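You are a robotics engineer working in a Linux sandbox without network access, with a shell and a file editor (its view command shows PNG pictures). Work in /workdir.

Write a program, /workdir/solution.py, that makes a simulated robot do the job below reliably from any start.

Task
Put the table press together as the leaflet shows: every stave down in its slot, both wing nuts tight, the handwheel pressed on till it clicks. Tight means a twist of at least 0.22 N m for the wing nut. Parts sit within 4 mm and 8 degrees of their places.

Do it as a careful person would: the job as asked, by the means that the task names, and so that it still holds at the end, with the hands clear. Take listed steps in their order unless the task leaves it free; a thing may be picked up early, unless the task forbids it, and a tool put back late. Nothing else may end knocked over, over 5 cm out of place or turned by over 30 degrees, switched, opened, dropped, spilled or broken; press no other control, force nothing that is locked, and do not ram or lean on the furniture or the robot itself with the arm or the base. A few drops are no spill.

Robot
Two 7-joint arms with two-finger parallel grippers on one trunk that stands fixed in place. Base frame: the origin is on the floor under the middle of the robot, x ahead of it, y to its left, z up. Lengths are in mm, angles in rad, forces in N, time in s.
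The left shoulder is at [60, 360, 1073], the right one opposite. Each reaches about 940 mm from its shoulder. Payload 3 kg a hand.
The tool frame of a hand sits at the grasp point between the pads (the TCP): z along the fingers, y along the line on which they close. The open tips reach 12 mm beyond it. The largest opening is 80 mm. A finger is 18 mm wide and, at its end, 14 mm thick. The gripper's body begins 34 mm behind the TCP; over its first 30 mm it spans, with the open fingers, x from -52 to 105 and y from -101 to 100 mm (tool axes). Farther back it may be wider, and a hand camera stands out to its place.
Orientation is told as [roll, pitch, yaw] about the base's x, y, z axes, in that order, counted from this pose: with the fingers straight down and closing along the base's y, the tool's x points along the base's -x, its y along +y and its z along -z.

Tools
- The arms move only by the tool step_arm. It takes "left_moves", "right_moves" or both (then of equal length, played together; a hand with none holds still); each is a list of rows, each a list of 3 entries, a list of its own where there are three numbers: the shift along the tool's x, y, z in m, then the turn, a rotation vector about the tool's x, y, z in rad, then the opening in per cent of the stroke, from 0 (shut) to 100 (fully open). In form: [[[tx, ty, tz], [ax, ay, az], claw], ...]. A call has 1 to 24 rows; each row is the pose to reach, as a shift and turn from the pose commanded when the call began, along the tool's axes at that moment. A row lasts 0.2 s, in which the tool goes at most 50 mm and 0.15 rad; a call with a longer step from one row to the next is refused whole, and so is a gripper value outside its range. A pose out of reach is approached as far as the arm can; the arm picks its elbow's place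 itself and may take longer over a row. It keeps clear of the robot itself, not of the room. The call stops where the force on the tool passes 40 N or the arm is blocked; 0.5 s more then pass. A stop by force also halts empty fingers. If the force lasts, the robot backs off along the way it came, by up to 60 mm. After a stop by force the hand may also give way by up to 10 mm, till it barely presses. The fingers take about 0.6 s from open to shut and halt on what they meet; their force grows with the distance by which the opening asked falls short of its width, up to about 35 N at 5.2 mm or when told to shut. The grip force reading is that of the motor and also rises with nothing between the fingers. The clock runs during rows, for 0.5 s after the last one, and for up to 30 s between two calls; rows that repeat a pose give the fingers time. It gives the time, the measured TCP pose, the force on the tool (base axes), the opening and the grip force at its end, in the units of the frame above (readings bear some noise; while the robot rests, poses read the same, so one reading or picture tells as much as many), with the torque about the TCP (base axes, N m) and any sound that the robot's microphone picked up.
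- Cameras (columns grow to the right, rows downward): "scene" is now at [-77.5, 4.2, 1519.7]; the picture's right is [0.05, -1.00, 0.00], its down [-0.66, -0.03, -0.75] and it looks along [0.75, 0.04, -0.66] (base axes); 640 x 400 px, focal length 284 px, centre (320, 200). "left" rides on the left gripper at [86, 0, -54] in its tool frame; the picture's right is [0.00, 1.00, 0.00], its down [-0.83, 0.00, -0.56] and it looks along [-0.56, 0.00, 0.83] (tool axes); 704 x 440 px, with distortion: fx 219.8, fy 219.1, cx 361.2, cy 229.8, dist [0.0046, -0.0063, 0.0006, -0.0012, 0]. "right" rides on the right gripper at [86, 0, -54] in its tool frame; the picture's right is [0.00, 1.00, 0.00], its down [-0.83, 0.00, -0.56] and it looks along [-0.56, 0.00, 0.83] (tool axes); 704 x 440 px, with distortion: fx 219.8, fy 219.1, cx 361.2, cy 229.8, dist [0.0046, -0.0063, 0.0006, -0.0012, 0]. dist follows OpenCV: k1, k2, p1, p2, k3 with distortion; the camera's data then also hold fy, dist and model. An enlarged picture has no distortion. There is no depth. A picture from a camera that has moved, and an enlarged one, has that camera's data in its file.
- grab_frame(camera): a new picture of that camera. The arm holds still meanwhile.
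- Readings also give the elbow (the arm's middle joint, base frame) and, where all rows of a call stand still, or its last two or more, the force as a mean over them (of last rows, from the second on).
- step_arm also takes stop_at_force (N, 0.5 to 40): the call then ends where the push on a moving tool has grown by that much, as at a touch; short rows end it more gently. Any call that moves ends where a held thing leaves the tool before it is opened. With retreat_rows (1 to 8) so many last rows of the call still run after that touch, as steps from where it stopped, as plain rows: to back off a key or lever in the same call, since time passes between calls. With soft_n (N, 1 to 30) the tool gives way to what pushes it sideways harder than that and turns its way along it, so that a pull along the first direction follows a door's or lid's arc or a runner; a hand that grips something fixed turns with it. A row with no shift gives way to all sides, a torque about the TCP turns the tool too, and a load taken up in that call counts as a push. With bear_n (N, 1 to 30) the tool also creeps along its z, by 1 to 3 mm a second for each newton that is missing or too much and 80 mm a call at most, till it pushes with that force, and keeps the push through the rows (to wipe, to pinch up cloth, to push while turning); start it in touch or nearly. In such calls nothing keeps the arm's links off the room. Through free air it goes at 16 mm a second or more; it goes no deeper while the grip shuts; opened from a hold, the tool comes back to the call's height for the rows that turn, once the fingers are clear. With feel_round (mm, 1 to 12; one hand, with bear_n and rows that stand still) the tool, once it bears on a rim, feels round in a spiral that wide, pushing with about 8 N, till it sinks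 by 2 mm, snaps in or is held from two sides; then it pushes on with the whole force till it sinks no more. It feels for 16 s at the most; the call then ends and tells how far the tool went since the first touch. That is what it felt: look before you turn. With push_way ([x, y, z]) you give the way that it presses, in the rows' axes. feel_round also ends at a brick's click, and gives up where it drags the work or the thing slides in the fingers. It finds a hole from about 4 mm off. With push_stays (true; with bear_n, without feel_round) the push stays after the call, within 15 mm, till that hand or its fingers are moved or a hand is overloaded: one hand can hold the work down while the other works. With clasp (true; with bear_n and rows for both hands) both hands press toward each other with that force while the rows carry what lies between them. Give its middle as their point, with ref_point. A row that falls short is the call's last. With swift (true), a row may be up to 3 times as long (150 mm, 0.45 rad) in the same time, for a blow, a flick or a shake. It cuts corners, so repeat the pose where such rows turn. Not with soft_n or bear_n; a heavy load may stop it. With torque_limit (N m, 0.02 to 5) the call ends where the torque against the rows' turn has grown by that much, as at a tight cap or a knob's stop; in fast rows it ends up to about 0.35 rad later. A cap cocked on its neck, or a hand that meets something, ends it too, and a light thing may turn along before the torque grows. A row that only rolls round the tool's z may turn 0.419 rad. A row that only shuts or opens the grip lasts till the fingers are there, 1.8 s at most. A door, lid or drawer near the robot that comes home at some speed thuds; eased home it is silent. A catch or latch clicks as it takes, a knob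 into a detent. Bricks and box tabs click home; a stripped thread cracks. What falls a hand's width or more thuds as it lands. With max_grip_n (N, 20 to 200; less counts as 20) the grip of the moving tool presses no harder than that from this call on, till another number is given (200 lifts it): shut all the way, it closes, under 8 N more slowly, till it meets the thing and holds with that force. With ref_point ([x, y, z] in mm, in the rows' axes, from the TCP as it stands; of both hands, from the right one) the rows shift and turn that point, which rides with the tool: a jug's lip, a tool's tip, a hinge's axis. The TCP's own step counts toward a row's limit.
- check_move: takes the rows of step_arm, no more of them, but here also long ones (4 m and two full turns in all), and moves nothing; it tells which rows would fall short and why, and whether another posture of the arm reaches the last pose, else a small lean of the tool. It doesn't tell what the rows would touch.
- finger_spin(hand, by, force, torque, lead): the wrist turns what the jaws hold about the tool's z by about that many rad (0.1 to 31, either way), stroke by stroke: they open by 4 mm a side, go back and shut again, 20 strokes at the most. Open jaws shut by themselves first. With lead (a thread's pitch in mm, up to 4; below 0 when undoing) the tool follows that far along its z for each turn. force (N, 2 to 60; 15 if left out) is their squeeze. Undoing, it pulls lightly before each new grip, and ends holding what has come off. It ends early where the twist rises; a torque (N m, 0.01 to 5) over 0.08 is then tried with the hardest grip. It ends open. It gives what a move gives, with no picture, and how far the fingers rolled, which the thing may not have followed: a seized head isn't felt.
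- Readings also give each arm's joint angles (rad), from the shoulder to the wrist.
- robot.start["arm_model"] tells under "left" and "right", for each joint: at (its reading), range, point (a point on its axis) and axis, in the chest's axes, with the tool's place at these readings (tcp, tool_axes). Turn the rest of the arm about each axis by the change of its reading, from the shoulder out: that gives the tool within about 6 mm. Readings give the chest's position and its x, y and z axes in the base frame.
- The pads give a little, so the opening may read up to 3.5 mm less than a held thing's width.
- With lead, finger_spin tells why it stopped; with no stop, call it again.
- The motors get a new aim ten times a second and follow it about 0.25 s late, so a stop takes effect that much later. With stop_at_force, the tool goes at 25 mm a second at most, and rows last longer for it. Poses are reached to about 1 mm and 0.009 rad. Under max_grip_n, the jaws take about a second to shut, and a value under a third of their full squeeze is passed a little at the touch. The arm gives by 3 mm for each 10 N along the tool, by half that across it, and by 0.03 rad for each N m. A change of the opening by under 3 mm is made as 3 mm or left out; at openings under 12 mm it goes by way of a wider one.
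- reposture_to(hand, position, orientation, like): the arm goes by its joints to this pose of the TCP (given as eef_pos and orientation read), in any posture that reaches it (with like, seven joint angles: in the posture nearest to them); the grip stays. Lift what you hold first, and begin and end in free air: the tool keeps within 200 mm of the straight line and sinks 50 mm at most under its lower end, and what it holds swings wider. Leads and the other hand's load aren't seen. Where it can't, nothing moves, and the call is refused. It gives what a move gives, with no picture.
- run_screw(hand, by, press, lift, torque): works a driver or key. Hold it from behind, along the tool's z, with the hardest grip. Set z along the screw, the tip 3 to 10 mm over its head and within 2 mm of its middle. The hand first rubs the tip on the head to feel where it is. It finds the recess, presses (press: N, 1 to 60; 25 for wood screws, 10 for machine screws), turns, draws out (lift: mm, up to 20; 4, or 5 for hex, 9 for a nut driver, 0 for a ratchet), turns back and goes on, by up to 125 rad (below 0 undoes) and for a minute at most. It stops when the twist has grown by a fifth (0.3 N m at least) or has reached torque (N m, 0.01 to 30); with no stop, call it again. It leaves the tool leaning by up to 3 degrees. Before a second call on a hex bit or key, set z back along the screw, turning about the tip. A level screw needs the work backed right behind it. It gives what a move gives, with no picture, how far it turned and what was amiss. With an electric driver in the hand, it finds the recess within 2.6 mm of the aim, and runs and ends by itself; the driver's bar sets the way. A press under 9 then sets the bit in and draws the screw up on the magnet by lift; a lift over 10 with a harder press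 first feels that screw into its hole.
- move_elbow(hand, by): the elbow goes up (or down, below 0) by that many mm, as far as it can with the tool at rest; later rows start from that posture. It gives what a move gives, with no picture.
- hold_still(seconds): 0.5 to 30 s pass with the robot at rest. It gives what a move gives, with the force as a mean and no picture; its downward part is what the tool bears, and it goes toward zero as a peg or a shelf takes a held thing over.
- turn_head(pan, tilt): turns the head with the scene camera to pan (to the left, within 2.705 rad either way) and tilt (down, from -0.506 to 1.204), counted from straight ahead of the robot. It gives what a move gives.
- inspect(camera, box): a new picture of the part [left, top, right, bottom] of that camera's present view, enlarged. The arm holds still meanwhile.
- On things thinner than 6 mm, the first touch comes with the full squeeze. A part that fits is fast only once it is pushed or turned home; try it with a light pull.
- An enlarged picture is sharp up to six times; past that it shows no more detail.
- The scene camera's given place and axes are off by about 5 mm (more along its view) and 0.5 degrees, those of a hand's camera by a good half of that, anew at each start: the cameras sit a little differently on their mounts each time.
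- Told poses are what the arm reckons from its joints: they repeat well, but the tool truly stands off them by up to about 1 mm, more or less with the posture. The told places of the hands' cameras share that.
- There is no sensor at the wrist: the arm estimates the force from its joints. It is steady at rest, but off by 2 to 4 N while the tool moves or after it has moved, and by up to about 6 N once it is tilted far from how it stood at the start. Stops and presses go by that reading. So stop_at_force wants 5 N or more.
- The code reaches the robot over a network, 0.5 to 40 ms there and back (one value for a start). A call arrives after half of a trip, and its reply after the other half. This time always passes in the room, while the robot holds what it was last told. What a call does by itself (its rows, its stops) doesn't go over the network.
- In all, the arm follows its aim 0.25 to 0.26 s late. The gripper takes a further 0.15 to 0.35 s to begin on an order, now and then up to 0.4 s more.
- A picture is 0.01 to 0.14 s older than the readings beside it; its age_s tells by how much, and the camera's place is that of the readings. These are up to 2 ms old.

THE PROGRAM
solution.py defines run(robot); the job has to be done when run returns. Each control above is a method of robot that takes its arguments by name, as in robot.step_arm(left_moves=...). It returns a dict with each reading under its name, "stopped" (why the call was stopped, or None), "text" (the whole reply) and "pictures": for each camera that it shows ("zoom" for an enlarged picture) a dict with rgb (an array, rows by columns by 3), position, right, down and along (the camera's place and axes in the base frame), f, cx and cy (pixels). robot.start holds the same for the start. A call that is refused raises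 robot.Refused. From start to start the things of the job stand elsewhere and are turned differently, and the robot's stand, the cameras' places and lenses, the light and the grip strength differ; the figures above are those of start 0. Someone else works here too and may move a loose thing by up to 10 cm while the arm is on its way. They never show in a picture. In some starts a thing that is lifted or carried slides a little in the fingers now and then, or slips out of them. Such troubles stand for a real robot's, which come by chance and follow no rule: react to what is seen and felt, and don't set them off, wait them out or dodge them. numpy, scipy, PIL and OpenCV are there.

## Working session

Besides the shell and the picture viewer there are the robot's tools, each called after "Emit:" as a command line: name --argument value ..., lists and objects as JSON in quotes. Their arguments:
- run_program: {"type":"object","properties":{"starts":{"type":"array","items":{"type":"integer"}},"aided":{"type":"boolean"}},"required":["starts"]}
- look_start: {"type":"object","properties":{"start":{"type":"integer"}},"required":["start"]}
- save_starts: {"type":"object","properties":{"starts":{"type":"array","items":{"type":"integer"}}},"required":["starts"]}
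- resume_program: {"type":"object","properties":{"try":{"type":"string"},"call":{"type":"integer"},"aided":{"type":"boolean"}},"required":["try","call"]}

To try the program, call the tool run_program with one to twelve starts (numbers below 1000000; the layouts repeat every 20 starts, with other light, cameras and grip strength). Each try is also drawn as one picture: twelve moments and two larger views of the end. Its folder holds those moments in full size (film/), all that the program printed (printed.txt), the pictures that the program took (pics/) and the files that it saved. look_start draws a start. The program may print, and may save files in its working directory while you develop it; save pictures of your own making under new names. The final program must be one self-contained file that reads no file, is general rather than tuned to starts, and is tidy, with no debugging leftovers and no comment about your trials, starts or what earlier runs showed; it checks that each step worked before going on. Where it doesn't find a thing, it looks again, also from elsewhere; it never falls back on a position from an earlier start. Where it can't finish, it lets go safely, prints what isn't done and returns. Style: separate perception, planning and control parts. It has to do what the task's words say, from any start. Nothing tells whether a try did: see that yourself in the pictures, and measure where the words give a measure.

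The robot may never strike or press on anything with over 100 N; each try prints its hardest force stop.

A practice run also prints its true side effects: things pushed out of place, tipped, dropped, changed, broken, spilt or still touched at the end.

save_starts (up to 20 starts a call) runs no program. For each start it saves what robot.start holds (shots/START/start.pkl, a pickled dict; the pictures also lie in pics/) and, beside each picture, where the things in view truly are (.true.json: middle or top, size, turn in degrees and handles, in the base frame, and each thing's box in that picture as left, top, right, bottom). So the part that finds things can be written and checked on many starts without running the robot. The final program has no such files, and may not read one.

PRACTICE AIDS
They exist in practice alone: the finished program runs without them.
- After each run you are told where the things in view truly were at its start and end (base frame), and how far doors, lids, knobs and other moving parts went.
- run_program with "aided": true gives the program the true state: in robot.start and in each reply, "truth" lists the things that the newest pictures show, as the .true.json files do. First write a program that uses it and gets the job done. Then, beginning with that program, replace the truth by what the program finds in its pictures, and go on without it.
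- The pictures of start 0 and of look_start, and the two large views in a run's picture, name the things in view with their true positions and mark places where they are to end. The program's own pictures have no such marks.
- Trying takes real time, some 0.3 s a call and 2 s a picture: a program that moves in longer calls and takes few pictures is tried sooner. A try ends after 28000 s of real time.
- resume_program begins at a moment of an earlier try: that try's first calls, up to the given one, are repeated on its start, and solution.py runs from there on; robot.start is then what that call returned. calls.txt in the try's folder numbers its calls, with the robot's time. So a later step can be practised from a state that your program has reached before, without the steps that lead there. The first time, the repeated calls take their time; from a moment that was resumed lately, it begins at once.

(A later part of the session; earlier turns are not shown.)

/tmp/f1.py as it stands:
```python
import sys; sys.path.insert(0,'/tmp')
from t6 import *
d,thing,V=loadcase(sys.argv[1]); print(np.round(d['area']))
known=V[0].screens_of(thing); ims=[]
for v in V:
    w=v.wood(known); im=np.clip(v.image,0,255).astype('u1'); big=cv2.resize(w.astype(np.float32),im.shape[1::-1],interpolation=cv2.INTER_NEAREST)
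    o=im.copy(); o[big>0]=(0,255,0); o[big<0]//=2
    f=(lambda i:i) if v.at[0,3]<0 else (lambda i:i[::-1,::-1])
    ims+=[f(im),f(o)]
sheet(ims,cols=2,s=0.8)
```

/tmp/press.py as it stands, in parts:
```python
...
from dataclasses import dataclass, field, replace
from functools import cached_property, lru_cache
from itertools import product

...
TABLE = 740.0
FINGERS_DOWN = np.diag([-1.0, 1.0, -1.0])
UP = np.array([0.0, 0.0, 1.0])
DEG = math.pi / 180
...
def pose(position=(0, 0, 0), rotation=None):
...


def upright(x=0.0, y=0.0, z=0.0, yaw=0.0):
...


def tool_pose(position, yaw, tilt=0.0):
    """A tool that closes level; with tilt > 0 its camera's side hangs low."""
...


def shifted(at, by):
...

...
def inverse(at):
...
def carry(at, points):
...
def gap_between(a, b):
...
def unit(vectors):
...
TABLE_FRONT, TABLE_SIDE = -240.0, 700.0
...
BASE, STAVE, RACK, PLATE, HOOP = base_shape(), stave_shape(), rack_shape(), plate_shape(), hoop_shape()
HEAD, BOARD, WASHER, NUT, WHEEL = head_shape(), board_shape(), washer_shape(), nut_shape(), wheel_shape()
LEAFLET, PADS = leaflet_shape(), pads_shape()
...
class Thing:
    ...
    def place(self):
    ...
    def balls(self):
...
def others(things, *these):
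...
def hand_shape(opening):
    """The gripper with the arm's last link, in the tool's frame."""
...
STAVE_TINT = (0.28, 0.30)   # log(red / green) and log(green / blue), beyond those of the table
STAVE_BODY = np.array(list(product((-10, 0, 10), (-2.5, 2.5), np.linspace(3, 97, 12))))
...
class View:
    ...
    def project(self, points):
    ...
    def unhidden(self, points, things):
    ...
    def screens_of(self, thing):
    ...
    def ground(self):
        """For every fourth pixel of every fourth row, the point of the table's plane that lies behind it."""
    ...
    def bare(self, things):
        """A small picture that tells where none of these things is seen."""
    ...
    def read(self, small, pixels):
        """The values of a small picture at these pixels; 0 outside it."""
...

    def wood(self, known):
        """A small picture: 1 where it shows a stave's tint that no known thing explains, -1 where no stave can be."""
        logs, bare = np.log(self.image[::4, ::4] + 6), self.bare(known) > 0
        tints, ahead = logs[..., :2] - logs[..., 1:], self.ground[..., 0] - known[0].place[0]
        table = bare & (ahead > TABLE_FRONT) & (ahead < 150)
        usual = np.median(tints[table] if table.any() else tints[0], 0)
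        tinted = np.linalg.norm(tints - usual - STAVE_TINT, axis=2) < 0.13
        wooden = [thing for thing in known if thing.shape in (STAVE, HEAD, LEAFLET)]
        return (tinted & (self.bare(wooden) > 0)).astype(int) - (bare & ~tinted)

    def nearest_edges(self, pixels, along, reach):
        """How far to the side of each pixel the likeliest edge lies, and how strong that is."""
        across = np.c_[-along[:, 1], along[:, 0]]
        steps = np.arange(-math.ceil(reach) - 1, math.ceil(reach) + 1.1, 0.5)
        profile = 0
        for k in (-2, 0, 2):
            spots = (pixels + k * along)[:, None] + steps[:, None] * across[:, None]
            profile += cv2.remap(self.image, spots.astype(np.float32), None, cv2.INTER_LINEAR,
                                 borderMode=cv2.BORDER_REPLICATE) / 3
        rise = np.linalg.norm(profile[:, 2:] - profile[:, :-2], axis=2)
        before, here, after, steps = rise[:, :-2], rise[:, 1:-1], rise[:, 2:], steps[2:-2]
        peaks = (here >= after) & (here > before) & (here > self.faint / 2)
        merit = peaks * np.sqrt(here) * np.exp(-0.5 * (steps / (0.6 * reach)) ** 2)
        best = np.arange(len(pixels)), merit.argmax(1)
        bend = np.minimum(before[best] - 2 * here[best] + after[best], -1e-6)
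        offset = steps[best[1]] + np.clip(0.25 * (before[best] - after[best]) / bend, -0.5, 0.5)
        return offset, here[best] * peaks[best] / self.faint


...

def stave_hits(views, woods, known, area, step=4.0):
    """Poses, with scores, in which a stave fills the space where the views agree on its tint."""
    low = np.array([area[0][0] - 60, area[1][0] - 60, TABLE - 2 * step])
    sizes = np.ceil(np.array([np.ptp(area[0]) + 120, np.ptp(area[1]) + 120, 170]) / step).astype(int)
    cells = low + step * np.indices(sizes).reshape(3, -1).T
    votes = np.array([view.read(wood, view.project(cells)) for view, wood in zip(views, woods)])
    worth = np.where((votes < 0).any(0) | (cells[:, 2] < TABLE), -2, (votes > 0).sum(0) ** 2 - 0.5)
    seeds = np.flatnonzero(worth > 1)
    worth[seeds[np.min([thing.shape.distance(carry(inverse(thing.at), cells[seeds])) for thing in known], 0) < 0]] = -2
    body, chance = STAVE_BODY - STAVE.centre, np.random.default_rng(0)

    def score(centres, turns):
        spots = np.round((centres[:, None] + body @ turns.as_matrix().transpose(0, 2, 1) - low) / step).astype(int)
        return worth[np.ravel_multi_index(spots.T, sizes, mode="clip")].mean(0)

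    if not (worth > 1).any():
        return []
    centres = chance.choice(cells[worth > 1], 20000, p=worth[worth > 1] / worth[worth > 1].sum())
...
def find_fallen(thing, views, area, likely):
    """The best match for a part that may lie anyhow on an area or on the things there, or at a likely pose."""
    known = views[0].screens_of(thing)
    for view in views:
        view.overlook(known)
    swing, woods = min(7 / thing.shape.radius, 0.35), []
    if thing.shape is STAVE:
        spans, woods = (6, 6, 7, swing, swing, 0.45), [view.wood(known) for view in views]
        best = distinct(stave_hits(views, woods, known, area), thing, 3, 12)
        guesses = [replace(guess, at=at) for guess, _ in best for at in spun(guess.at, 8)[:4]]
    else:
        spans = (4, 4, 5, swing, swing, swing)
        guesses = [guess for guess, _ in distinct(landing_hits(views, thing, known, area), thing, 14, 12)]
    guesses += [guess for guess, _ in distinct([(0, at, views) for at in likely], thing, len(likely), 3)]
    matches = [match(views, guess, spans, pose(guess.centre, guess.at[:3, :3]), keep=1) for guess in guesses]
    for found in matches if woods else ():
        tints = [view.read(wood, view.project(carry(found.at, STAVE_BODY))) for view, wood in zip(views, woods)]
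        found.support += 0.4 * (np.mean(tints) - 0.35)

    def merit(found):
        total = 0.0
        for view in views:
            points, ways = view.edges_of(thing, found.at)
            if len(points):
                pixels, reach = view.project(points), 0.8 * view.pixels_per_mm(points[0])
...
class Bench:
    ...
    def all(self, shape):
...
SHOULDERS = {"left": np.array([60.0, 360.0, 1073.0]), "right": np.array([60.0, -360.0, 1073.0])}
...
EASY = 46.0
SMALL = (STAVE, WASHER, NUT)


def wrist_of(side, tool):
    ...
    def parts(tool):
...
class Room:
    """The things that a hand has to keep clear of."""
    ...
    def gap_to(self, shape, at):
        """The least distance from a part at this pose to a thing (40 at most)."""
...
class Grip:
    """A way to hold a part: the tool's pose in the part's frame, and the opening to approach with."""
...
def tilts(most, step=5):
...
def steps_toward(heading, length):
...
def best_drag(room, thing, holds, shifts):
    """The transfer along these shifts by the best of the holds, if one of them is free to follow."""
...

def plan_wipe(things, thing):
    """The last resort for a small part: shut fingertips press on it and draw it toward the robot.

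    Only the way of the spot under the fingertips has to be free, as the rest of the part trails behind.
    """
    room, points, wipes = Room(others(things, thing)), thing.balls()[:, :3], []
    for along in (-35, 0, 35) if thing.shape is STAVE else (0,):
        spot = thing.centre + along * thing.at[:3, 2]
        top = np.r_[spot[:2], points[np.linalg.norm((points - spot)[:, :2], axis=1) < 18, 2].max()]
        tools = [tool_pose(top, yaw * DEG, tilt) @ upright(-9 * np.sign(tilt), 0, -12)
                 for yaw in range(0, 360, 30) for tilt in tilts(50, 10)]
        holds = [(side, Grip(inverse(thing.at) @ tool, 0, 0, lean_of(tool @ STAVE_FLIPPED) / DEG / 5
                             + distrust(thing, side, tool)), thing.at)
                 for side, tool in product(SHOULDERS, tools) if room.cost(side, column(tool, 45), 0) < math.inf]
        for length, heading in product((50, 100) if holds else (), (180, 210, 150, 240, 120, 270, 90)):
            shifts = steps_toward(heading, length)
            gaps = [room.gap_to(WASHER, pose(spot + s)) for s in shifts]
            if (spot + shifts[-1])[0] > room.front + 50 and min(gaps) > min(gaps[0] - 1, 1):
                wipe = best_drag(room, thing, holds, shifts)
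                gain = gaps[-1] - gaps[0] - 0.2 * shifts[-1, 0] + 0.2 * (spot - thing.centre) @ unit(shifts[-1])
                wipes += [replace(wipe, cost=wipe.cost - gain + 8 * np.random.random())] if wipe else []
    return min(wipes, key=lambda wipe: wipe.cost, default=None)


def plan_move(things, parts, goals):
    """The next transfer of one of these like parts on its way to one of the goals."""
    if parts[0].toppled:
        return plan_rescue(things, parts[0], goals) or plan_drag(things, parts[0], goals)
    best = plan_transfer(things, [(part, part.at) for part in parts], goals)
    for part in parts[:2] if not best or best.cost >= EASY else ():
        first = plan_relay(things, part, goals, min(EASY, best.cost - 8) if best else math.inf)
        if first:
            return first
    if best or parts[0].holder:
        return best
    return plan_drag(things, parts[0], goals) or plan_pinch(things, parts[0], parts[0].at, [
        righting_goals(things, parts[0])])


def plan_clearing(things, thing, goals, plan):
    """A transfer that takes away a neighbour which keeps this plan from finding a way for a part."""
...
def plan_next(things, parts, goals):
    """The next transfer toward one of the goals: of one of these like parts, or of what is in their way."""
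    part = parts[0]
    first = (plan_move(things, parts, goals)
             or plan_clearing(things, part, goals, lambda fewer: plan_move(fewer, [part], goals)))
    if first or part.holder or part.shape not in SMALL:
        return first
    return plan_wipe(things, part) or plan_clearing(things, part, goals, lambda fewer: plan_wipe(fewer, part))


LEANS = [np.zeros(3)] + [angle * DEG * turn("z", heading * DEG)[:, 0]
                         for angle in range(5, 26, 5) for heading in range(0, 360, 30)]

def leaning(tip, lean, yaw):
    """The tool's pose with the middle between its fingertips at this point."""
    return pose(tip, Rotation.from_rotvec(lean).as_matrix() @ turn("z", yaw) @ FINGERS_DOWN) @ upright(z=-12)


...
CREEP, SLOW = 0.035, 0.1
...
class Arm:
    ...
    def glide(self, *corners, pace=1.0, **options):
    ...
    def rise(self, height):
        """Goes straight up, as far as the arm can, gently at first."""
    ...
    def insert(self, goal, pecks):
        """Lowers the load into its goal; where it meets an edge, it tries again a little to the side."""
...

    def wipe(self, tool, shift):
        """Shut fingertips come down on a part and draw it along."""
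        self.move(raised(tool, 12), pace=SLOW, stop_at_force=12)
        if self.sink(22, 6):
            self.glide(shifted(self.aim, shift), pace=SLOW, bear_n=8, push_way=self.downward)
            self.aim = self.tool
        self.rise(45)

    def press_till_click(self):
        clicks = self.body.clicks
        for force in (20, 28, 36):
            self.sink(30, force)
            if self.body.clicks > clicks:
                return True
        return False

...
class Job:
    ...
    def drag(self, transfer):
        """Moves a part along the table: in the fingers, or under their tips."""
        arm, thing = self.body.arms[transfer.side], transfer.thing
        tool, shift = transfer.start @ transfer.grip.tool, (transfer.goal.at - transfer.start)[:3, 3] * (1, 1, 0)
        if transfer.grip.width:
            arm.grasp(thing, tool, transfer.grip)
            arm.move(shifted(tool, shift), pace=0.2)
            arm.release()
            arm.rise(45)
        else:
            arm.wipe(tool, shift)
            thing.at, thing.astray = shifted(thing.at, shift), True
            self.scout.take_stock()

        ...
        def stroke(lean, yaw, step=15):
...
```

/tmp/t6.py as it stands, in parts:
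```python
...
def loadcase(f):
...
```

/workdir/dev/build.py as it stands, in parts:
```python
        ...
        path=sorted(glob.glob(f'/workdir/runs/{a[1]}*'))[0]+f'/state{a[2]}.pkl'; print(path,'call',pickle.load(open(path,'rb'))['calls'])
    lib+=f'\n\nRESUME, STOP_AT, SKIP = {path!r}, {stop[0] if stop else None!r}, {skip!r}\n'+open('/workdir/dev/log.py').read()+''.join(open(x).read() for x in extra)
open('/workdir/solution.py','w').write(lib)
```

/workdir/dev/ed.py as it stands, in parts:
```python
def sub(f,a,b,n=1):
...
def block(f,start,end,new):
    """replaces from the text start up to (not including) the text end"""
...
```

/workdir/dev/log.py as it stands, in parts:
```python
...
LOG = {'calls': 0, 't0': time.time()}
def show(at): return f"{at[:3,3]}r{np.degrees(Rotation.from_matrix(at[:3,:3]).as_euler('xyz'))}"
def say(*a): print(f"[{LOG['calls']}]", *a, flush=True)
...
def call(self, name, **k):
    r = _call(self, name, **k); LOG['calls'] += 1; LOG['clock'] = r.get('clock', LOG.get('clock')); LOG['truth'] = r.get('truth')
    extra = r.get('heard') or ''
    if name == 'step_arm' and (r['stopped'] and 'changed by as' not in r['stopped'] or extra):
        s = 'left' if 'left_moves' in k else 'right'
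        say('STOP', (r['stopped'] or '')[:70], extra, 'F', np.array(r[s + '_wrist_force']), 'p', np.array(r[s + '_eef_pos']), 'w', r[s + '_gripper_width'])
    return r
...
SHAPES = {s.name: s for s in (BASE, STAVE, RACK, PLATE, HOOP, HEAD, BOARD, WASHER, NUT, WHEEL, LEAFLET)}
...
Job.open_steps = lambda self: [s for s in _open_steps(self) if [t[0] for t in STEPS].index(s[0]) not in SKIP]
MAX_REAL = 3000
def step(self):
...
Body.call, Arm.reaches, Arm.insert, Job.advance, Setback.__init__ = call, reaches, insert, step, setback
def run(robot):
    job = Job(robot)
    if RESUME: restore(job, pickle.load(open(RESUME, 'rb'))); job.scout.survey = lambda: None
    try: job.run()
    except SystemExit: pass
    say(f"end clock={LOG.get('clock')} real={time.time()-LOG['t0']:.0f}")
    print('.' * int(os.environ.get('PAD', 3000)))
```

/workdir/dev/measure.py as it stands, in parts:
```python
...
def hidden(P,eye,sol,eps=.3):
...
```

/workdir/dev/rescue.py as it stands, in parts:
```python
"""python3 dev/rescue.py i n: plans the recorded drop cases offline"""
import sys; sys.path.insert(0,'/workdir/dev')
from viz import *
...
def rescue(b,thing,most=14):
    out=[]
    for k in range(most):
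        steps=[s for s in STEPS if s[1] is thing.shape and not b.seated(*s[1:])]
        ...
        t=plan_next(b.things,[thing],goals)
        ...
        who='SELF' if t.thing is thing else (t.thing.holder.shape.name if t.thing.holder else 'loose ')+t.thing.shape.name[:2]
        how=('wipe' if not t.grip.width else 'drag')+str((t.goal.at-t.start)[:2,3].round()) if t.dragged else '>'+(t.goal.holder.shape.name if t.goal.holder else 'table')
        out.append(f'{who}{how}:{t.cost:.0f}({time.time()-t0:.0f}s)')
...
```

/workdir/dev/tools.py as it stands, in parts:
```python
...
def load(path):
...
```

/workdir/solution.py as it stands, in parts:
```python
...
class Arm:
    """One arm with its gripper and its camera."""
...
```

View /tmp/a.png

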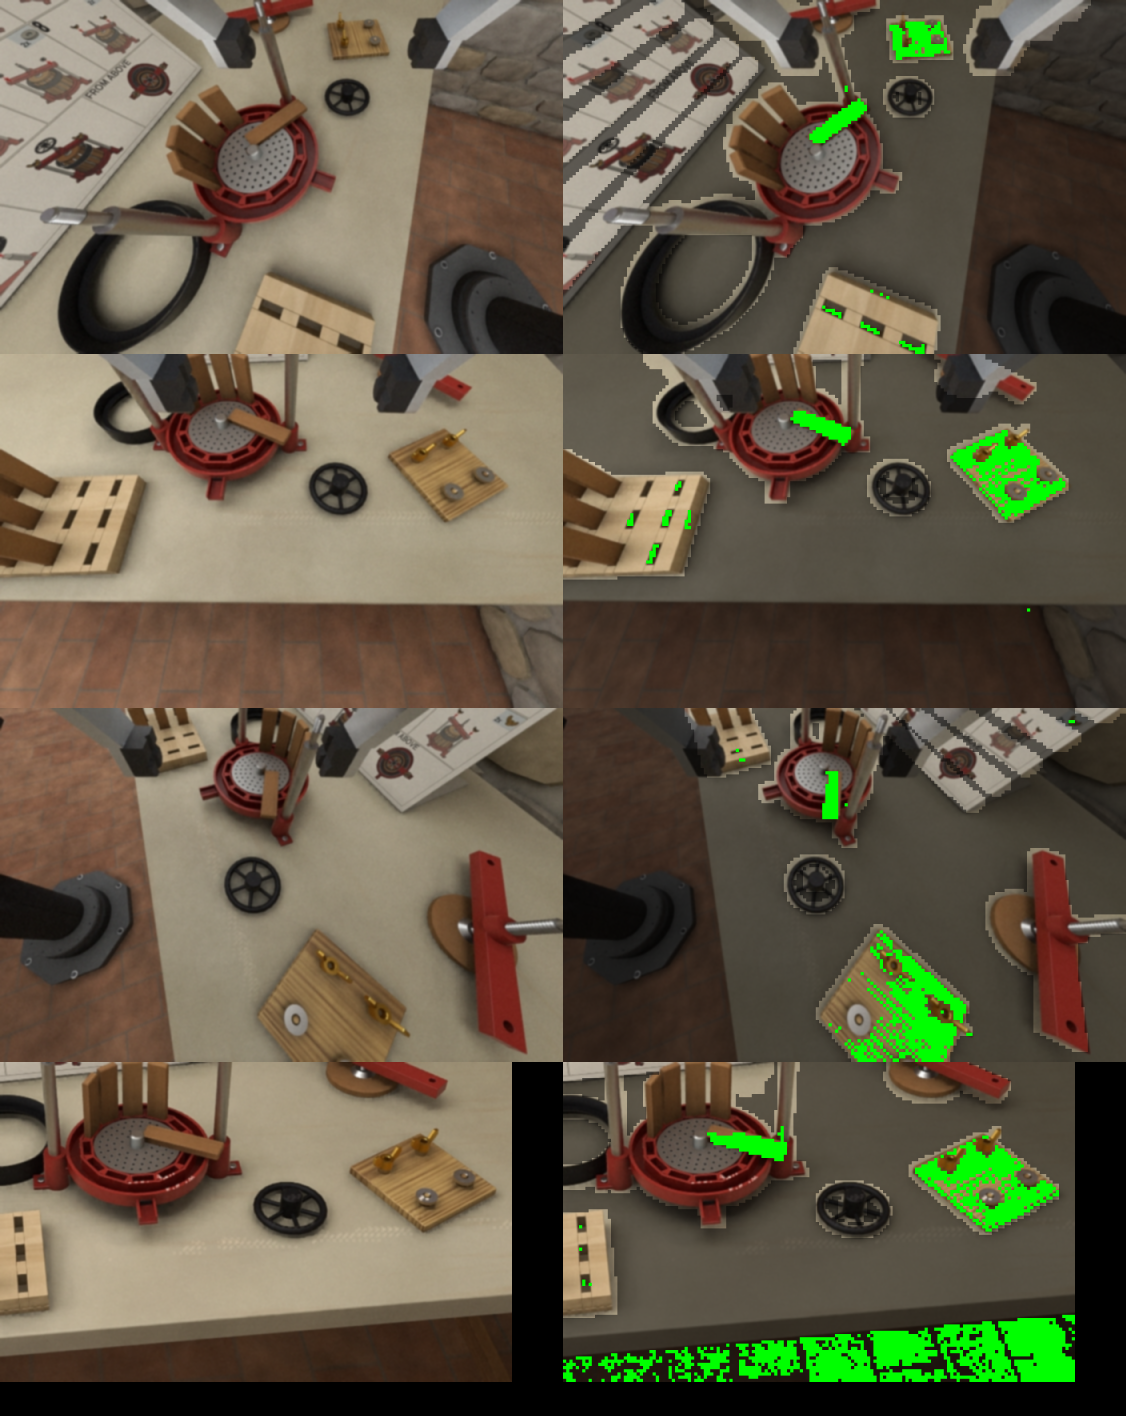

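```bash
cd /workdir; cat > /tmp/e4.py <<'EOF'
import sys; sys.path.insert(0,'/workdir/dev')
from ed import *
sub('b','thing.shape in (STAVE, HEAD, LEAFLET)]','thing.shape in (STAVE, HEAD, BOARD, LEAFLET)]')
block('c','def plan_wipe(','def plan_move(','''def stroke_holds(thing, spot, heading):
    """The arms and poses, as grips of no width, of shut fingertips behind a spot of a part; or else on top of it."""
    frame, alone, holds = upright(*spot[:2], 0, heading * DEG), Room([thing]), []
    points = carry(inverse(frame), thing.balls()[:, :3])
    lane = points[np.abs(points[:, 1]) < 16]
    top = points[np.hypot(*points[:, :2].T) < 18, 2].max()
    for yaw, tilt in product(np.arange(0, 360, 45) * DEG, tilts(45, 15)):
        behind = lane[:, 0].min() - 4 - 9 * abs(math.cos(yaw)) - 14 * abs(math.sin(yaw))
        options = [(tool_pose((behind, 0, height + 9 * abs(math.sin(tilt))), yaw, tilt), 2 * rank)
                   for rank, height in enumerate(np.linspace(lane[:, 2].min() + 2.5, lane[:, 2].max() - 4, 3))]
        options = [(tip, cost) for tip, cost in options if alone.gap_to(hand_shape(0), frame @ tip @ TIP_TO_TOOL) > 2]
        options.append((tool_pose((0, 0, top - 2.5), yaw, tilt) @ upright(-9 * np.sign(tilt)), 45))
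        holds += [(side, Grip(inverse(thing.at) @ frame @ tip @ TIP_TO_TOOL, 0, 0, cost + abs(tilt) / DEG / 5), thing.at)
                  for side, (tip, cost) in product(SHOULDERS, options)]
    return holds


def plan_stroke(things, thing):
    """The last resort for a small part: shut fingertips shove a spot of it toward the open and toward the robot.

    Only the way of that spot has to be free, as the rest of the part can swing round.
    """
    room, strokes = Room(others(things, thing)), []
    for along, heading, length in product((-35, 0, 35) if thing.shape is STAVE else (0,), range(90, 271, 30), (50, 100)):
        spot, shifts = thing.centre + along * thing.at[:3, 2], steps_toward(heading, length)
        gaps = [room.gap_to(WASHER, pose(spot + shift)) for shift in shifts]
        if (spot + shifts[-1])[0] > room.front + 50 and min(gaps) > min(gaps[0] - 1, 1):
            jam = min(room.gap_to(thing.shape, shifted(thing.at, shifts[1])) + 1, 0)
            gain = gaps[-1] - gaps[0] - 0.2 * shifts[-1, 0] + 3 * jam + 20 * np.random.random()
            strokes.append((gain, spot, heading, shifts))
    found = (best_drag(room, thing, stroke_holds(thing, spot, heading), shifts)
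             for _, spot, heading, shifts in sorted(strokes, key=lambda stroke: -stroke[0]))
    return min(islice(filter(None, found), 8), key=lambda stroke: stroke.cost // 45, default=None)


''')
sub('a','from itertools import product','from itertools import islice, product')
sub('c','return plan_wipe(things, part) or plan_clearing(things, part, goals, lambda fewer: plan_wipe(fewer, part))','return plan_stroke(things, part) or plan_clearing(things, part, goals, lambda fewer: plan_stroke(fewer, part))')
sub('c','SMALL = (STAVE, WASHER, NUT)\n','SMALL = (STAVE, WASHER, NUT)\nTIP_TO_TOOL = upright(z=-12)\n')
sub('c','@ FINGERS_DOWN) @ upright(z=-12)','@ FINGERS_DOWN) @ TIP_TO_TOOL')
block('d','    def wipe(self','    def press_till_click','''    def shove(self, tool, shift):
        """Shut fingertips come down behind a part, or on it, and take it along."""
        self.glide(tool, pace=SLOW, stop_at_force=10)
        if gap_between(self.tool, tool) < 4.5:
            self.glide(shifted(tool, shift), pace=SLOW, stop_at_force=14)
            self.glide(shifted(self.aim, 2 * UP - 4 * unit(shift)), pace=SLOW)
        self.rise(45)

''')
sub('e','arm.wipe(tool, shift)','arm.shove(tool, shift)')
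sub('e','in the fingers, or under their tips','in the fingers, or with their tips')
sub('e','thing.at, thing.astray = shifted(thing.at, shift), True','thing.at, thing.astray = shifted(thing.at, shift / 2), True')
EOF
python3 /tmp/e4.py && python3 dev/build.py - && sed -i "s/('wipe' if not t.grip.width/(('wipe' if t.grip.cost>=45 else 'push') if not t.grip.width/" dev/rescue.py; cat > /tmp/f2.py <<'EOF'
import sys; sys.path.insert(0,'/tmp')
from t6 import *
for f in sys.argv[1:]:
    d,thing,V=loadcase(f); t0=time.time(); m=find_fallen(thing,V,d['area'],d['likely']); c=carry(m.at,thing.shape.centre)
    T=[t for t in d['truth'] or [] if t['name']==d['name']]; t=min(T,key=lambda t:np.linalg.norm(t['centre']-c)) if T else None
    print(f[5:],show(m.at),f's={m.support:.2f} {time.time()-t0:.0f}s',t and (t['centre']-c,t['tilt']),flush=True)
EOF
(timeout 560 python3 dev/rescue.py fallen2346 106b fallen298 fallen140 fallen235 > /tmp/r0.txt &  timeout 560 python3 /tmp/f2.py runs/035_start16/fallen{335,382,429,516,599,612,685,698,756}.pkl; wait); cat /tmp/r0.txt
```

```text
035_start16/fallen335.pkl [ 840.09 -159.78  754.33] r[-44.04  -7.31  89.6 ] s=0.45 16s (array([ 0.7 , 29.11,  7.02]), 90)
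035_start16/fallen382.pkl [ 825.64 -175.9   755.94] r[-49.05  10.58  67.94] s=0.56 17s (array([12.1 , 19.14,  8.85]), 90)
035_start16/fallen429.pkl [ 829.8  -176.34  754.01] r[ -2.91 -40.46 -18.95] s=0.51 18s (array([ 3.03, 26.42,  5.  ]), 90)
035_start16/fallen516.pkl [ 760.15 -198.29  797.69] r[ 89.78   2.62 152.41] s=0.88 20s (array([-0.29, -1.03, -0.89]), 90)
035_start16/fallen599.pkl [ 760.13 -198.1   797.52] r[ 89.51   3.35 152.37] s=0.86 22s (array([-0.3 , -1.21, -0.95]), 90)
035_start16/fallen612.pkl [ 768.42 -201.78  790.  ] r[-51.5  -80.04 -42.39] s=0.39 12s (array([10.85, -2.79,  1.62]), 90)
035_start16/fallen685.pkl [ 760.34 -198.66  797.24] r[ 89.04   5.8  152.89] s=0.79 21s (array([-0.05, -0.88, -1.08]), 90)
035_start16/fallen698.pkl [ 766.84 -199.56  788.21] r[  30.57  -82.75 -125.55] s=0.33 11s (array([12.03, -4.97,  3.35]), 90)
035_start16/fallen756.pkl [ 719.53 -225.97  744.07] r[ 47.32 -12.15 140.57] s=0.80 19s (array([ 0.61, -0.9 , -1.2 ]), 129)
030_start2/fallen2346 stave [25.  2. 59.] lean89 in4 basest>rack:18(7s) SELFwipe[-87.  50.]:59(71s) SELF>table:36(1s)
030_start16/fallen298 stave [ 14. -34.  60.] lean89 in5 SELFwipe[-87.  50.]:59(21s) SELF>table:33(4s) SELF>rack:28(1s)
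030_start3/fallen140 stave [-79. 105.   5.] lean90 in2 SELFwipe[-50. -87.]:64(30s) SELFdrag[-35.  20.]:28(7s) SELF>table:45(3s)
030_start16/fallen235 stave [-120.  -45.    5.] lean90 in5 SELFpush[-50. -87.]:17(10s) SELF>rack:20(2s)
106b wing nut [-129. -406.   21.] lean90 in18 SELFpush[-25. -43.]:7(3s) SELFpush[-25. -43.]:5(3s) SELFpush[  0. -50.]:4(2s) SELF>table:43(1s)
```

```bash
cd /workdir; cat > /tmp/e5.py <<'EOF'
import sys; sys.path.insert(0,'/workdir/dev')
from ed import *
block('c','def stroke_holds(','def plan_move(','''def tips_behind(points):
    """Poses of shut fingertips that stand behind these points, to push them along x; each with a cost."""
    lane = points[np.abs(points[:, 1]) < 16]
    for yaw, tilt in product(np.arange(0, 360, 45) * DEG, tilts(45, 15)):
        behind = lane[:, 0].min() - 4 - 9 * abs(math.cos(yaw)) - 14 * abs(math.sin(yaw))
        for rank, height in enumerate(np.linspace(lane[:, 2].min() + 2.5, lane[:, 2].max() - 4, 3)):
            yield tool_pose((behind, 0, height + 9 * abs(math.sin(tilt))), yaw, tilt), 2 * rank + abs(tilt) / DEG / 5


def tips_on_top(points):
    """Poses of shut fingertips that press on those of the points which lie round the z axis; each with a cost."""
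    top = points[np.hypot(*points[:, :2].T) < 18, 2].max()
    for yaw, tilt in product(np.arange(0, 360, 45) * DEG, tilts(45, 15)):
        yield tool_pose((0, 0, top - 2.5), yaw, tilt) @ upright(-9 * np.sign(tilt)), abs(tilt) / DEG / 5


def plan_shove(things, thing, tips):
    """The last resort for a small part: shut fingertips shove a spot of it toward the open and toward the robot.

    Only the way of that spot has to be free, as the rest of the part can swing round.
    """
    room, alone, strokes = Room(others(things, thing)), Room([thing]), []
    spots = thing.centre + np.outer((-35, 0, 35) if thing.shape is STAVE else 0, thing.at[:3, 2])
    for spot, heading, length in product(spots, range(90, 271, 30), (50, 100)):
        shifts = steps_toward(heading, length)
        gaps = [room.gap_to(WASHER, pose(spot + shift)) for shift in shifts]
        if (spot + shifts[-1])[0] > room.front + 50 and min(gaps) > min(gaps[0] - 1, 1):
            jam = min(room.gap_to(thing.shape, shifted(thing.at, shifts[1])) + 1, 0)
            gain = gaps[-1] - gaps[0] - 0.2 * shifts[-1, 0] + 3 * jam + 20 * np.random.random()
            strokes.append((gain, upright(*spot[:2], 0, heading * DEG), shifts))
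    for _, frame, shifts in sorted(strokes, key=lambda stroke: -stroke[0]):
        tools = [(frame @ tip @ TIP_TO_TOOL, cost) for tip, cost in tips(carry(inverse(frame), thing.balls()[:, :3]))]
        holds = [(side, Grip(inverse(thing.at) @ tool, 0, 0, cost), thing.at) for tool, cost in tools
                 if tips is tips_on_top or alone.gap_to(hand_shape(0), tool) > 2 for side in SHOULDERS]
        best = best_drag(room, thing, holds, shifts)
        if best:
            return best
    return None


''')
sub('a','from itertools import islice, product','from itertools import product')
sub('a','import cached_property, lru_cache','import cached_property, lru_cache, partial')
block('c','    part = parts[0]\n    first = (plan_move','LEANS =','''    part = parts[0]
    first = (plan_move(things, parts, goals)
             or plan_clearing(things, part, goals, partial(plan_move, parts=[part], goals=goals)))
    for tips in (tips_behind, tips_on_top) if part.shape in SMALL and not part.holder else ():
        shove = partial(plan_shove, thing=part, tips=tips)
        first = first or shove(things) or plan_clearing(things, part, goals, shove)
    return first


''')
block('b','    def wood(self, known):','    def nearest_edges(','''    def wood(self, known):
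        """A small picture: 1 where it shows a stave's tint that no known thing explains, -1 where it shows another."""
        logs, ahead = np.log(self.image[::4, ::4] + 6), self.ground[..., 0] - known[0].place[0]
        tints, table = logs[..., :2] - logs[..., 1:], (self.bare(known) > 0) & (ahead > TABLE_FRONT) & (ahead < 150)
        usual = np.median(tints[table] if table.any() else tints[0], 0)
        tinted = np.linalg.norm(tints - usual - STAVE_TINT, axis=2) < 0.13
        wooden = [thing for thing in known if thing.shape in (STAVE, HEAD, BOARD, LEAFLET)]
        return np.where(tinted, self.bare(wooden).astype(int), -1)

    def votes(self, wood, points, thing):
        """What such a picture tells of points at which a stave may be; 0 for those that are hidden."""
        return self.read(wood, self.project(points)) * self.unhidden(points, self.screens_of(thing))

''')
sub('b','def stave_hits(views, woods, known, area, step=4.0):','def stave_hits(views, woods, thing, area, step=4.0):')
block('b','    votes = np.array([view.read(wood','    body, chance =','''    votes = np.array([view.read(wood, view.project(cells)) for view, wood in zip(views, woods)])
    seeds = np.flatnonzero(((votes > 0).sum(0) > 1) & (cells[:, 2] >= TABLE))
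    votes[:, seeds] = [view.votes(wood, cells[seeds], thing) for view, wood in zip(views, woods)]
    worth = np.maximum((votes > 0).sum(0) ** 2 - 5 * (votes < 0).sum(0), -2) - 20 * (cells[:, 2] < TABLE) - 0.5
''')
sub('b','stave_hits(views, woods, known, area), thing, 3, 12)','stave_hits(views, woods, thing, area), thing, 3, 12)')
sub('b','tints = [view.read(wood, view.project(carry(found.at, STAVE_BODY))) for view, wood in zip(views, woods)]','tints = [view.votes(wood, carry(found.at, STAVE_BODY), thing) for view, wood in zip(views, woods)]')
EOF
cp /tmp/press.py /tmp/press_old.py; python3 /tmp/e5.py && python3 dev/build.py - ; cat > dev/regress.py <<'EOF'
"""python3 dev/regress.py i n NAME: find_fallen on the recorded cases whose truth is known"""
import sys,os; sys.path.insert(0,'/tmp')
from t6 import *
cases=[]
for f in sorted(glob.glob('/workdir/runs/0[23]*/fallen*.pkl')):
    d=pickle.load(open(f,'rb'))
    if d['name']!=sys.argv[3] or 'likely' not in d: continue
    sh=SHAPES[d['name']]; mid=np.array([0,0,(sh.balls[:,2].max()+sh.balls[:,2].min())/2])
    known=[carry(a,mid) for n,a in d['screens'] if n==d['name']]; A=np.array(d['area'])
    T=[t for t in d['truth'] or [] if t['name']==d['name'] and all(np.linalg.norm(t['centre']-k)>9 for k in known) and (np.array(t['centre'][:2])>A[:,0]).all() and (np.array(t['centre'][:2])<A[:,1]).all()]
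    key=T and (f.split('/')[-2],tuple(np.round(np.array(T[0]['centre'])/6)),np.ptp(A[0])>100)
    if T and key not in [c[2] for c in cases]: cases.append((f,T,key,mid))
for f,T,key,mid in cases[int(sys.argv[1])::int(sys.argv[2])]:
    if len(sys.argv)>4 and not key[2]: continue
    d,thing,V=loadcase(f); t0=time.time(); m=find_fallen(thing,V,d['area'],d['likely']); c=carry(m.at,mid)
    t=min(T,key=lambda t:np.linalg.norm(t['centre']-c)); e=np.linalg.norm(t['centre']-c)
    print(f[14:-4].replace('_start',':').replace('fallen',''),'far' if key[2] else 'near',f's={m.support:.2f} e={e:.0f} {time.time()-t0:.0f}s','BAD' if e>5 else '',flush=True)
EOF
(timeout 570 python3 dev/regress.py 0 2 stave far > /tmp/g0.txt &  timeout 570 python3 dev/regress.py 1 2 stave far > /tmp/g1.txt; wait); cat /tmp/g0.txt /tmp/g1.txt | paste - - -
```

```text
029:19/163 far s=0.70 e=2 22s 	030:16/1132 far s=0.67 e=1 18s 	030:16/1256 far s=0.78 e=2 17s 
030:17/1040 far s=0.92 e=1 16s 	030:17/1085 far s=0.89 e=1 16s 	030:17/1130 far s=0.88 e=1 17s 
030:17/1175 far s=0.90 e=1 18s 	030:17/1220 far s=0.91 e=1 16s 	030:17/1432 far s=0.93 e=1 16s 
030:17/1477 far s=0.87 e=1 16s 	030:17/1612 far s=0.88 e=0 16s 	030:17/1702 far s=0.89 e=1 15s 
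030:17/1792 far s=0.95 e=1 15s 	030:17/1887 far s=0.91 e=0 15s 	030:17/2099 far s=0.97 e=1 15s 
030:17/253 far s=0.90 e=1 16s 	030:17/289 far s=0.90 e=1 14s 	030:17/331 far s=0.95 e=1 15s 
030:17/373 far s=0.99 e=0 15s 	030:17/415 far s=0.94 e=0 16s 	030:17/457 far s=0.94 e=1 14s 
030:17/510 far s=0.95 e=1 15s 	030:17/594 far s=0.91 e=1 15s 	030:17/684 far s=0.89 e=1 15s 
030:17/944 far s=0.89 e=1 15s 	030:17/97 far s=0.26 e=28 13s BAD	030:2/1010 far s=0.77 e=0 16s 
030:2/1052 far s=0.82 e=1 14s 	030:2/1094 far s=0.75 e=1 17s 	030:2/1180 far s=0.72 e=1 17s 
030:2/1379 far s=0.76 e=2 18s 	030:2/1463 far s=0.78 e=1 19s 	030:2/1673 far s=0.70 e=1 18s 
030:2/1715 far s=0.77 e=2 19s 	029:16/267 far s=0.77 e=2 19s 	030:16/285 far s=0.64 e=2 17s 
030:17/992 far s=0.93 e=1 14s 	030:2/147 far s=0.85 e=1 17s 	030:2/1505 far s=0.80 e=1 19s 
030:2/183 far s=0.75 e=1 18s 	030:2/3034 far s=0.48 e=1 20s 	035:16/382 far s=0.54 e=5 20s 
```

```bash
cd /workdir; sed -i "s#np.array(T\[0\]\['centre'\])/6#np.array(T[0]['centre'])/25#" dev/regress.py; sed -i "s#    if len(sys.argv)>4 and not key\[2\]: continue#    if len(sys.argv)>4 and (not key[2] or any(s in f for s in sys.argv[5:])): continue#" dev/regress.py
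(timeout 500 python3 dev/regress.py 0 2 stave far 030_start17 029_ start2/fallen1 > /tmp/g0.txt &  timeout 500 python3 dev/regress.py 1 2 stave far 030_start17 029_ start2/fallen1 > /tmp/g1.txt; wait); cat /tmp/g0.txt /tmp/g1.txt | paste - - -; python3 /tmp/f1.py runs/030_start17/fallen97.pkl; grep -m3 "fallen stave" runs/030_start17/printed.txt
```

```text
030:16/1132 far s=0.67 e=1 21s 	030:16/1256 far s=0.78 e=2 20s 	030:2/2330 far s=0.70 e=1 21s 
030:2/2718 far s=0.60 e=2 18s 	030:2/3402 far s=0.73 e=1 18s 	030:3/127 far s=0.74 e=1 19s 
030:3/173 far s=0.77 e=1 20s 	030:3/222 far s=0.80 e=1 18s 	030:3/318 far s=0.82 e=1 16s 
030:3/366 far s=0.86 e=0 17s 	030:3/414 far s=0.80 e=1 18s 	030:3/606 far s=0.76 e=1 18s 
030:6/306 far s=0.69 e=5 24s 	030:8/196 far s=0.62 e=1 18s 	030:8/449 far s=0.70 e=4 20s 
030:8/596 far s=0.80 e=2 15s 	035:16/335 far s=0.68 e=4 20s 	030:16/285 far s=0.64 e=2 19s 
030:2/3034 far s=0.48 e=1 18s 	035:16/471 far s=0.75 e=1 19s 	035:16/516 far s=0.82 e=2 21s 
035:16/756 far s=0.80 e=1 19s 	036:3/172 far s=0.75 e=1 21s 	
[[507. 767.]
 [102. 362.]]
[97]   fallen stave [547.4 310.5 752.5]r[-90.1  90.    0. ] s=0.40 n=254 views=4 56s TRUE-est [59.7 -1.5 45.5] {'yaw': -77.0, 'tilt': 0, 'foot_top_z': [748.0, 848.0]}
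[107]   fallen stave [850.8 222.4 744.5]r[90.   0.  84.5] s=0.35 n=150 views=3 23s TRUE-est [-193.6  117.4   53.5] {'yaw': -77.0, 'tilt': 0, 'foot_top_z': [748.0, 848.0]}
[120]   fallen stave [ 872.2 -263.4  744.5]r[ 90.    0.  164.5] s=0.43 n=220 views=4 26s TRUE-est [-212.6  495.2   53.5] {'yaw': -77.0, 'tilt': 0, 'foot_top_z': [748.0, 848.0]}
```

View /tmp/a.png

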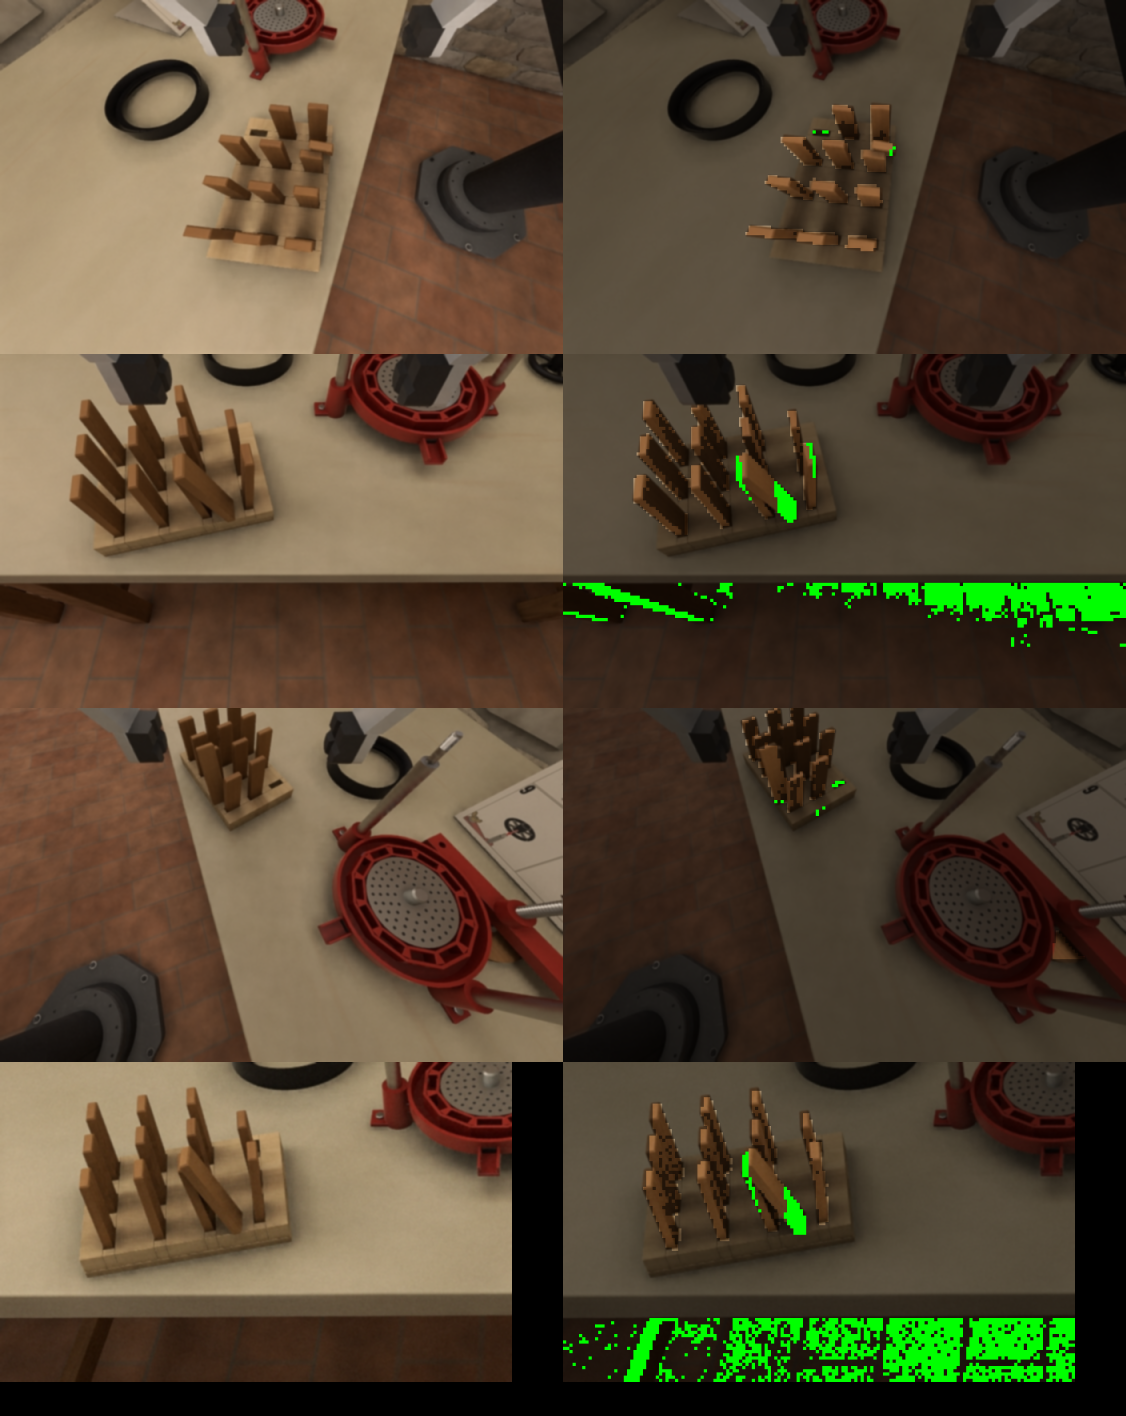

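```bash
cd /workdir; cat > /tmp/e6.py <<'EOF'
import sys; sys.path.insert(0,'/workdir/dev')
from ed import *
block('b','    def wood(self, known):','    def votes(','''    def wood(self, known):
        """A small picture: 1 where it shows a stave's tint that no known thing explains, -1 where it shows no stave."""
        logs, bare = np.log(self.image[::4, ::4] + 6), self.bare(known) > 0
        tints, ahead = logs[..., :2] - logs[..., 1:], self.ground[..., 0] - known[0].place[0]
        table = bare & (ahead > TABLE_FRONT) & (ahead < 150)
        usual = np.median(tints[table] if table.any() else tints[0], 0)
        unlike = np.linalg.norm(tints - usual - STAVE_TINT, axis=2)
        wooden = [thing for thing in known if thing.shape in (STAVE, HEAD, BOARD, LEAFLET)]
        return np.where(unlike < 0.13, self.bare(wooden), 0).astype(int) - (unlike > np.where(bare, 0.13, 0.35))

''')
EOF
python3 /tmp/e6.py; python3 dev/build.py -; (timeout 500 python3 /tmp/f2.py runs/030_start17/fallen97.pkl runs/030_start2/fallen{3034,2718}.pkl runs/030_start6/fallen306.pkl runs/035_start16/fallen{335,382,429}.pkl  runs/030_start8/fallen449.pkl > /tmp/g0.txt &  timeout 500 python3 dev/rescue.py fallen2346 106b fallen298 fallen140 fallen235 > /tmp/r0.txt; wait); cat /tmp/g0.txt /tmp/r0.txt
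```

```text
030_start17/fallen97.pkl [614.23 283.15 745.84] r[-14.6   -1.32   9.07] s=0.44 14s (array([-1.14,  4.58, 20.78]), 18)
030_start2/fallen3034.pkl [737.37  82.46 785.44] r[-0.79 -9.92 56.56] s=0.55 19s (array([-0.05, -0.66,  1.31]), 10)
030_start2/fallen2718.pkl [688.53 323.05 767.07] r[ 84.93 -22.7  -70.22] s=0.57 17s (array([-0.08, -0.8 , -1.14]), 90)
030_start6/fallen306.pkl [706.77 -94.98 742.2 ] r[  66.75   -8.05 -173.57] s=0.63 22s (array([-0.37, -0.98,  1.26]), 111)
035_start16/fallen335.pkl [817.23 -87.11 799.79] r[ 87.67   1.4  -15.95] s=0.69 18s (array([ 2.44,  0.16, -4.82]), 90)
035_start16/fallen382.pkl [ 786.7  -183.37  799.78] r[-87.49  -2.68 -15.68] s=0.59 20s (array([ 4.9 , -1.76, -4.97]), 90)
035_start16/fallen429.pkl [819.31 -90.19 798.39] r[-86.67  -4.48 158.48] s=0.60 18s (array([ 1.79, -0.29, -4.28]), 90)
030_start8/fallen449.pkl [812.64  97.46 747.92] r[-89.64  -3.93  62.44] s=0.72 22s (array([ 1.7 ,  0.43, -4.23]), 90)
030_start2/fallen2346 stave [25.  2. 59.] lean89 in4 basest>rack:18(7s) SELFpush[-87.  50.]:14(89s) SELF>table:33(1s)
030_start16/fallen298 stave [ 14. -34.  60.] lean89 in5 SELFpush[-87.  50.]:14(87s) SELF>table:34(2s) SELF>rack:28(1s)
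030_start3/fallen140 stave [-79. 105.   5.] lean90 in2 SELFpush[-50. -87.]:19(73s) SELFdrag[-35.  20.]:28(3s) SELF>table:45(1s)
030_start16/fallen235 stave [-120.  -45.    5.] lean90 in5 SELFpush[-50. -87.]:17(3s) SELF>rack:21(1s)
106b wing nut [-129. -406.   21.] lean90 in18 SELFpush[-50. -87.]:7(1s) SELFpush[  0. -50.]:4(1s) SELF>table:45(1s)
```

```bash
cd /workdir; python3 - <<'EOF'
s=open('dev/log.py').read()
s=s.replace('''    say(f"end clock={LOG.get('clock')} real={time.time()-LOG['t0']:.0f}")
    print''','''    say(f"end clock={LOG.get('clock')} real={time.time()-LOG['t0']:.0f} cpu={time.process_time():.0f}", {k: round(v) for k, v in CPU.items()})
    print''')
s=s.replace("def run(robot):",'''CPU = {}
def timed(name, f):
    def g(*a, **k):
        t = time.process_time()
        try: return f(*a, **k)
        finally: CPU[name] = CPU.get(name, 0) + time.process_time() - t
    return g
plan_next, match, find, find_fallen, plan_posture = (timed(n, f) for n, f in (('plan', plan_next), ('match', match), ('find', find), ('fallen', find_fallen), ('posture', plan_posture)))
Arm.follow_route = timed('route', Arm.follow_route)
def run(robot):''')
s=s.replace("if name == 'step_arm' and (r['stopped']","if any('out of reach' in q for q in r): say('SHORT', [v for q, v in r.items() if 'out of reach' in q][0][:150])\n    if name == 'step_arm' and (r['stopped']")
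s=s.replace("MAX_REAL = 3000","MAX_REAL = 3600")
open('dev/log.py','w').write(s)
EOF
python3 dev/build.py dev; python3 -c "import ast;ast.parse(open('solution.py').read())"; (timeout 400 python3 dev/plan_all.py 2 | tail -25 | cut -c1-200)
```

```text
2 plate:l10(10) 0:l20/15(32) 30:l0/27(33) -30:l0/27(30) 60:l10/27(32) -60:l5/27(31) -90:r60(33) 90:l50/9(38) 120:l5(12) -120:l10(11) 150:l0(11) -150:l0(8) 180:l0(6) hoop:l0(10) head:r25(8) washer:l10(
```

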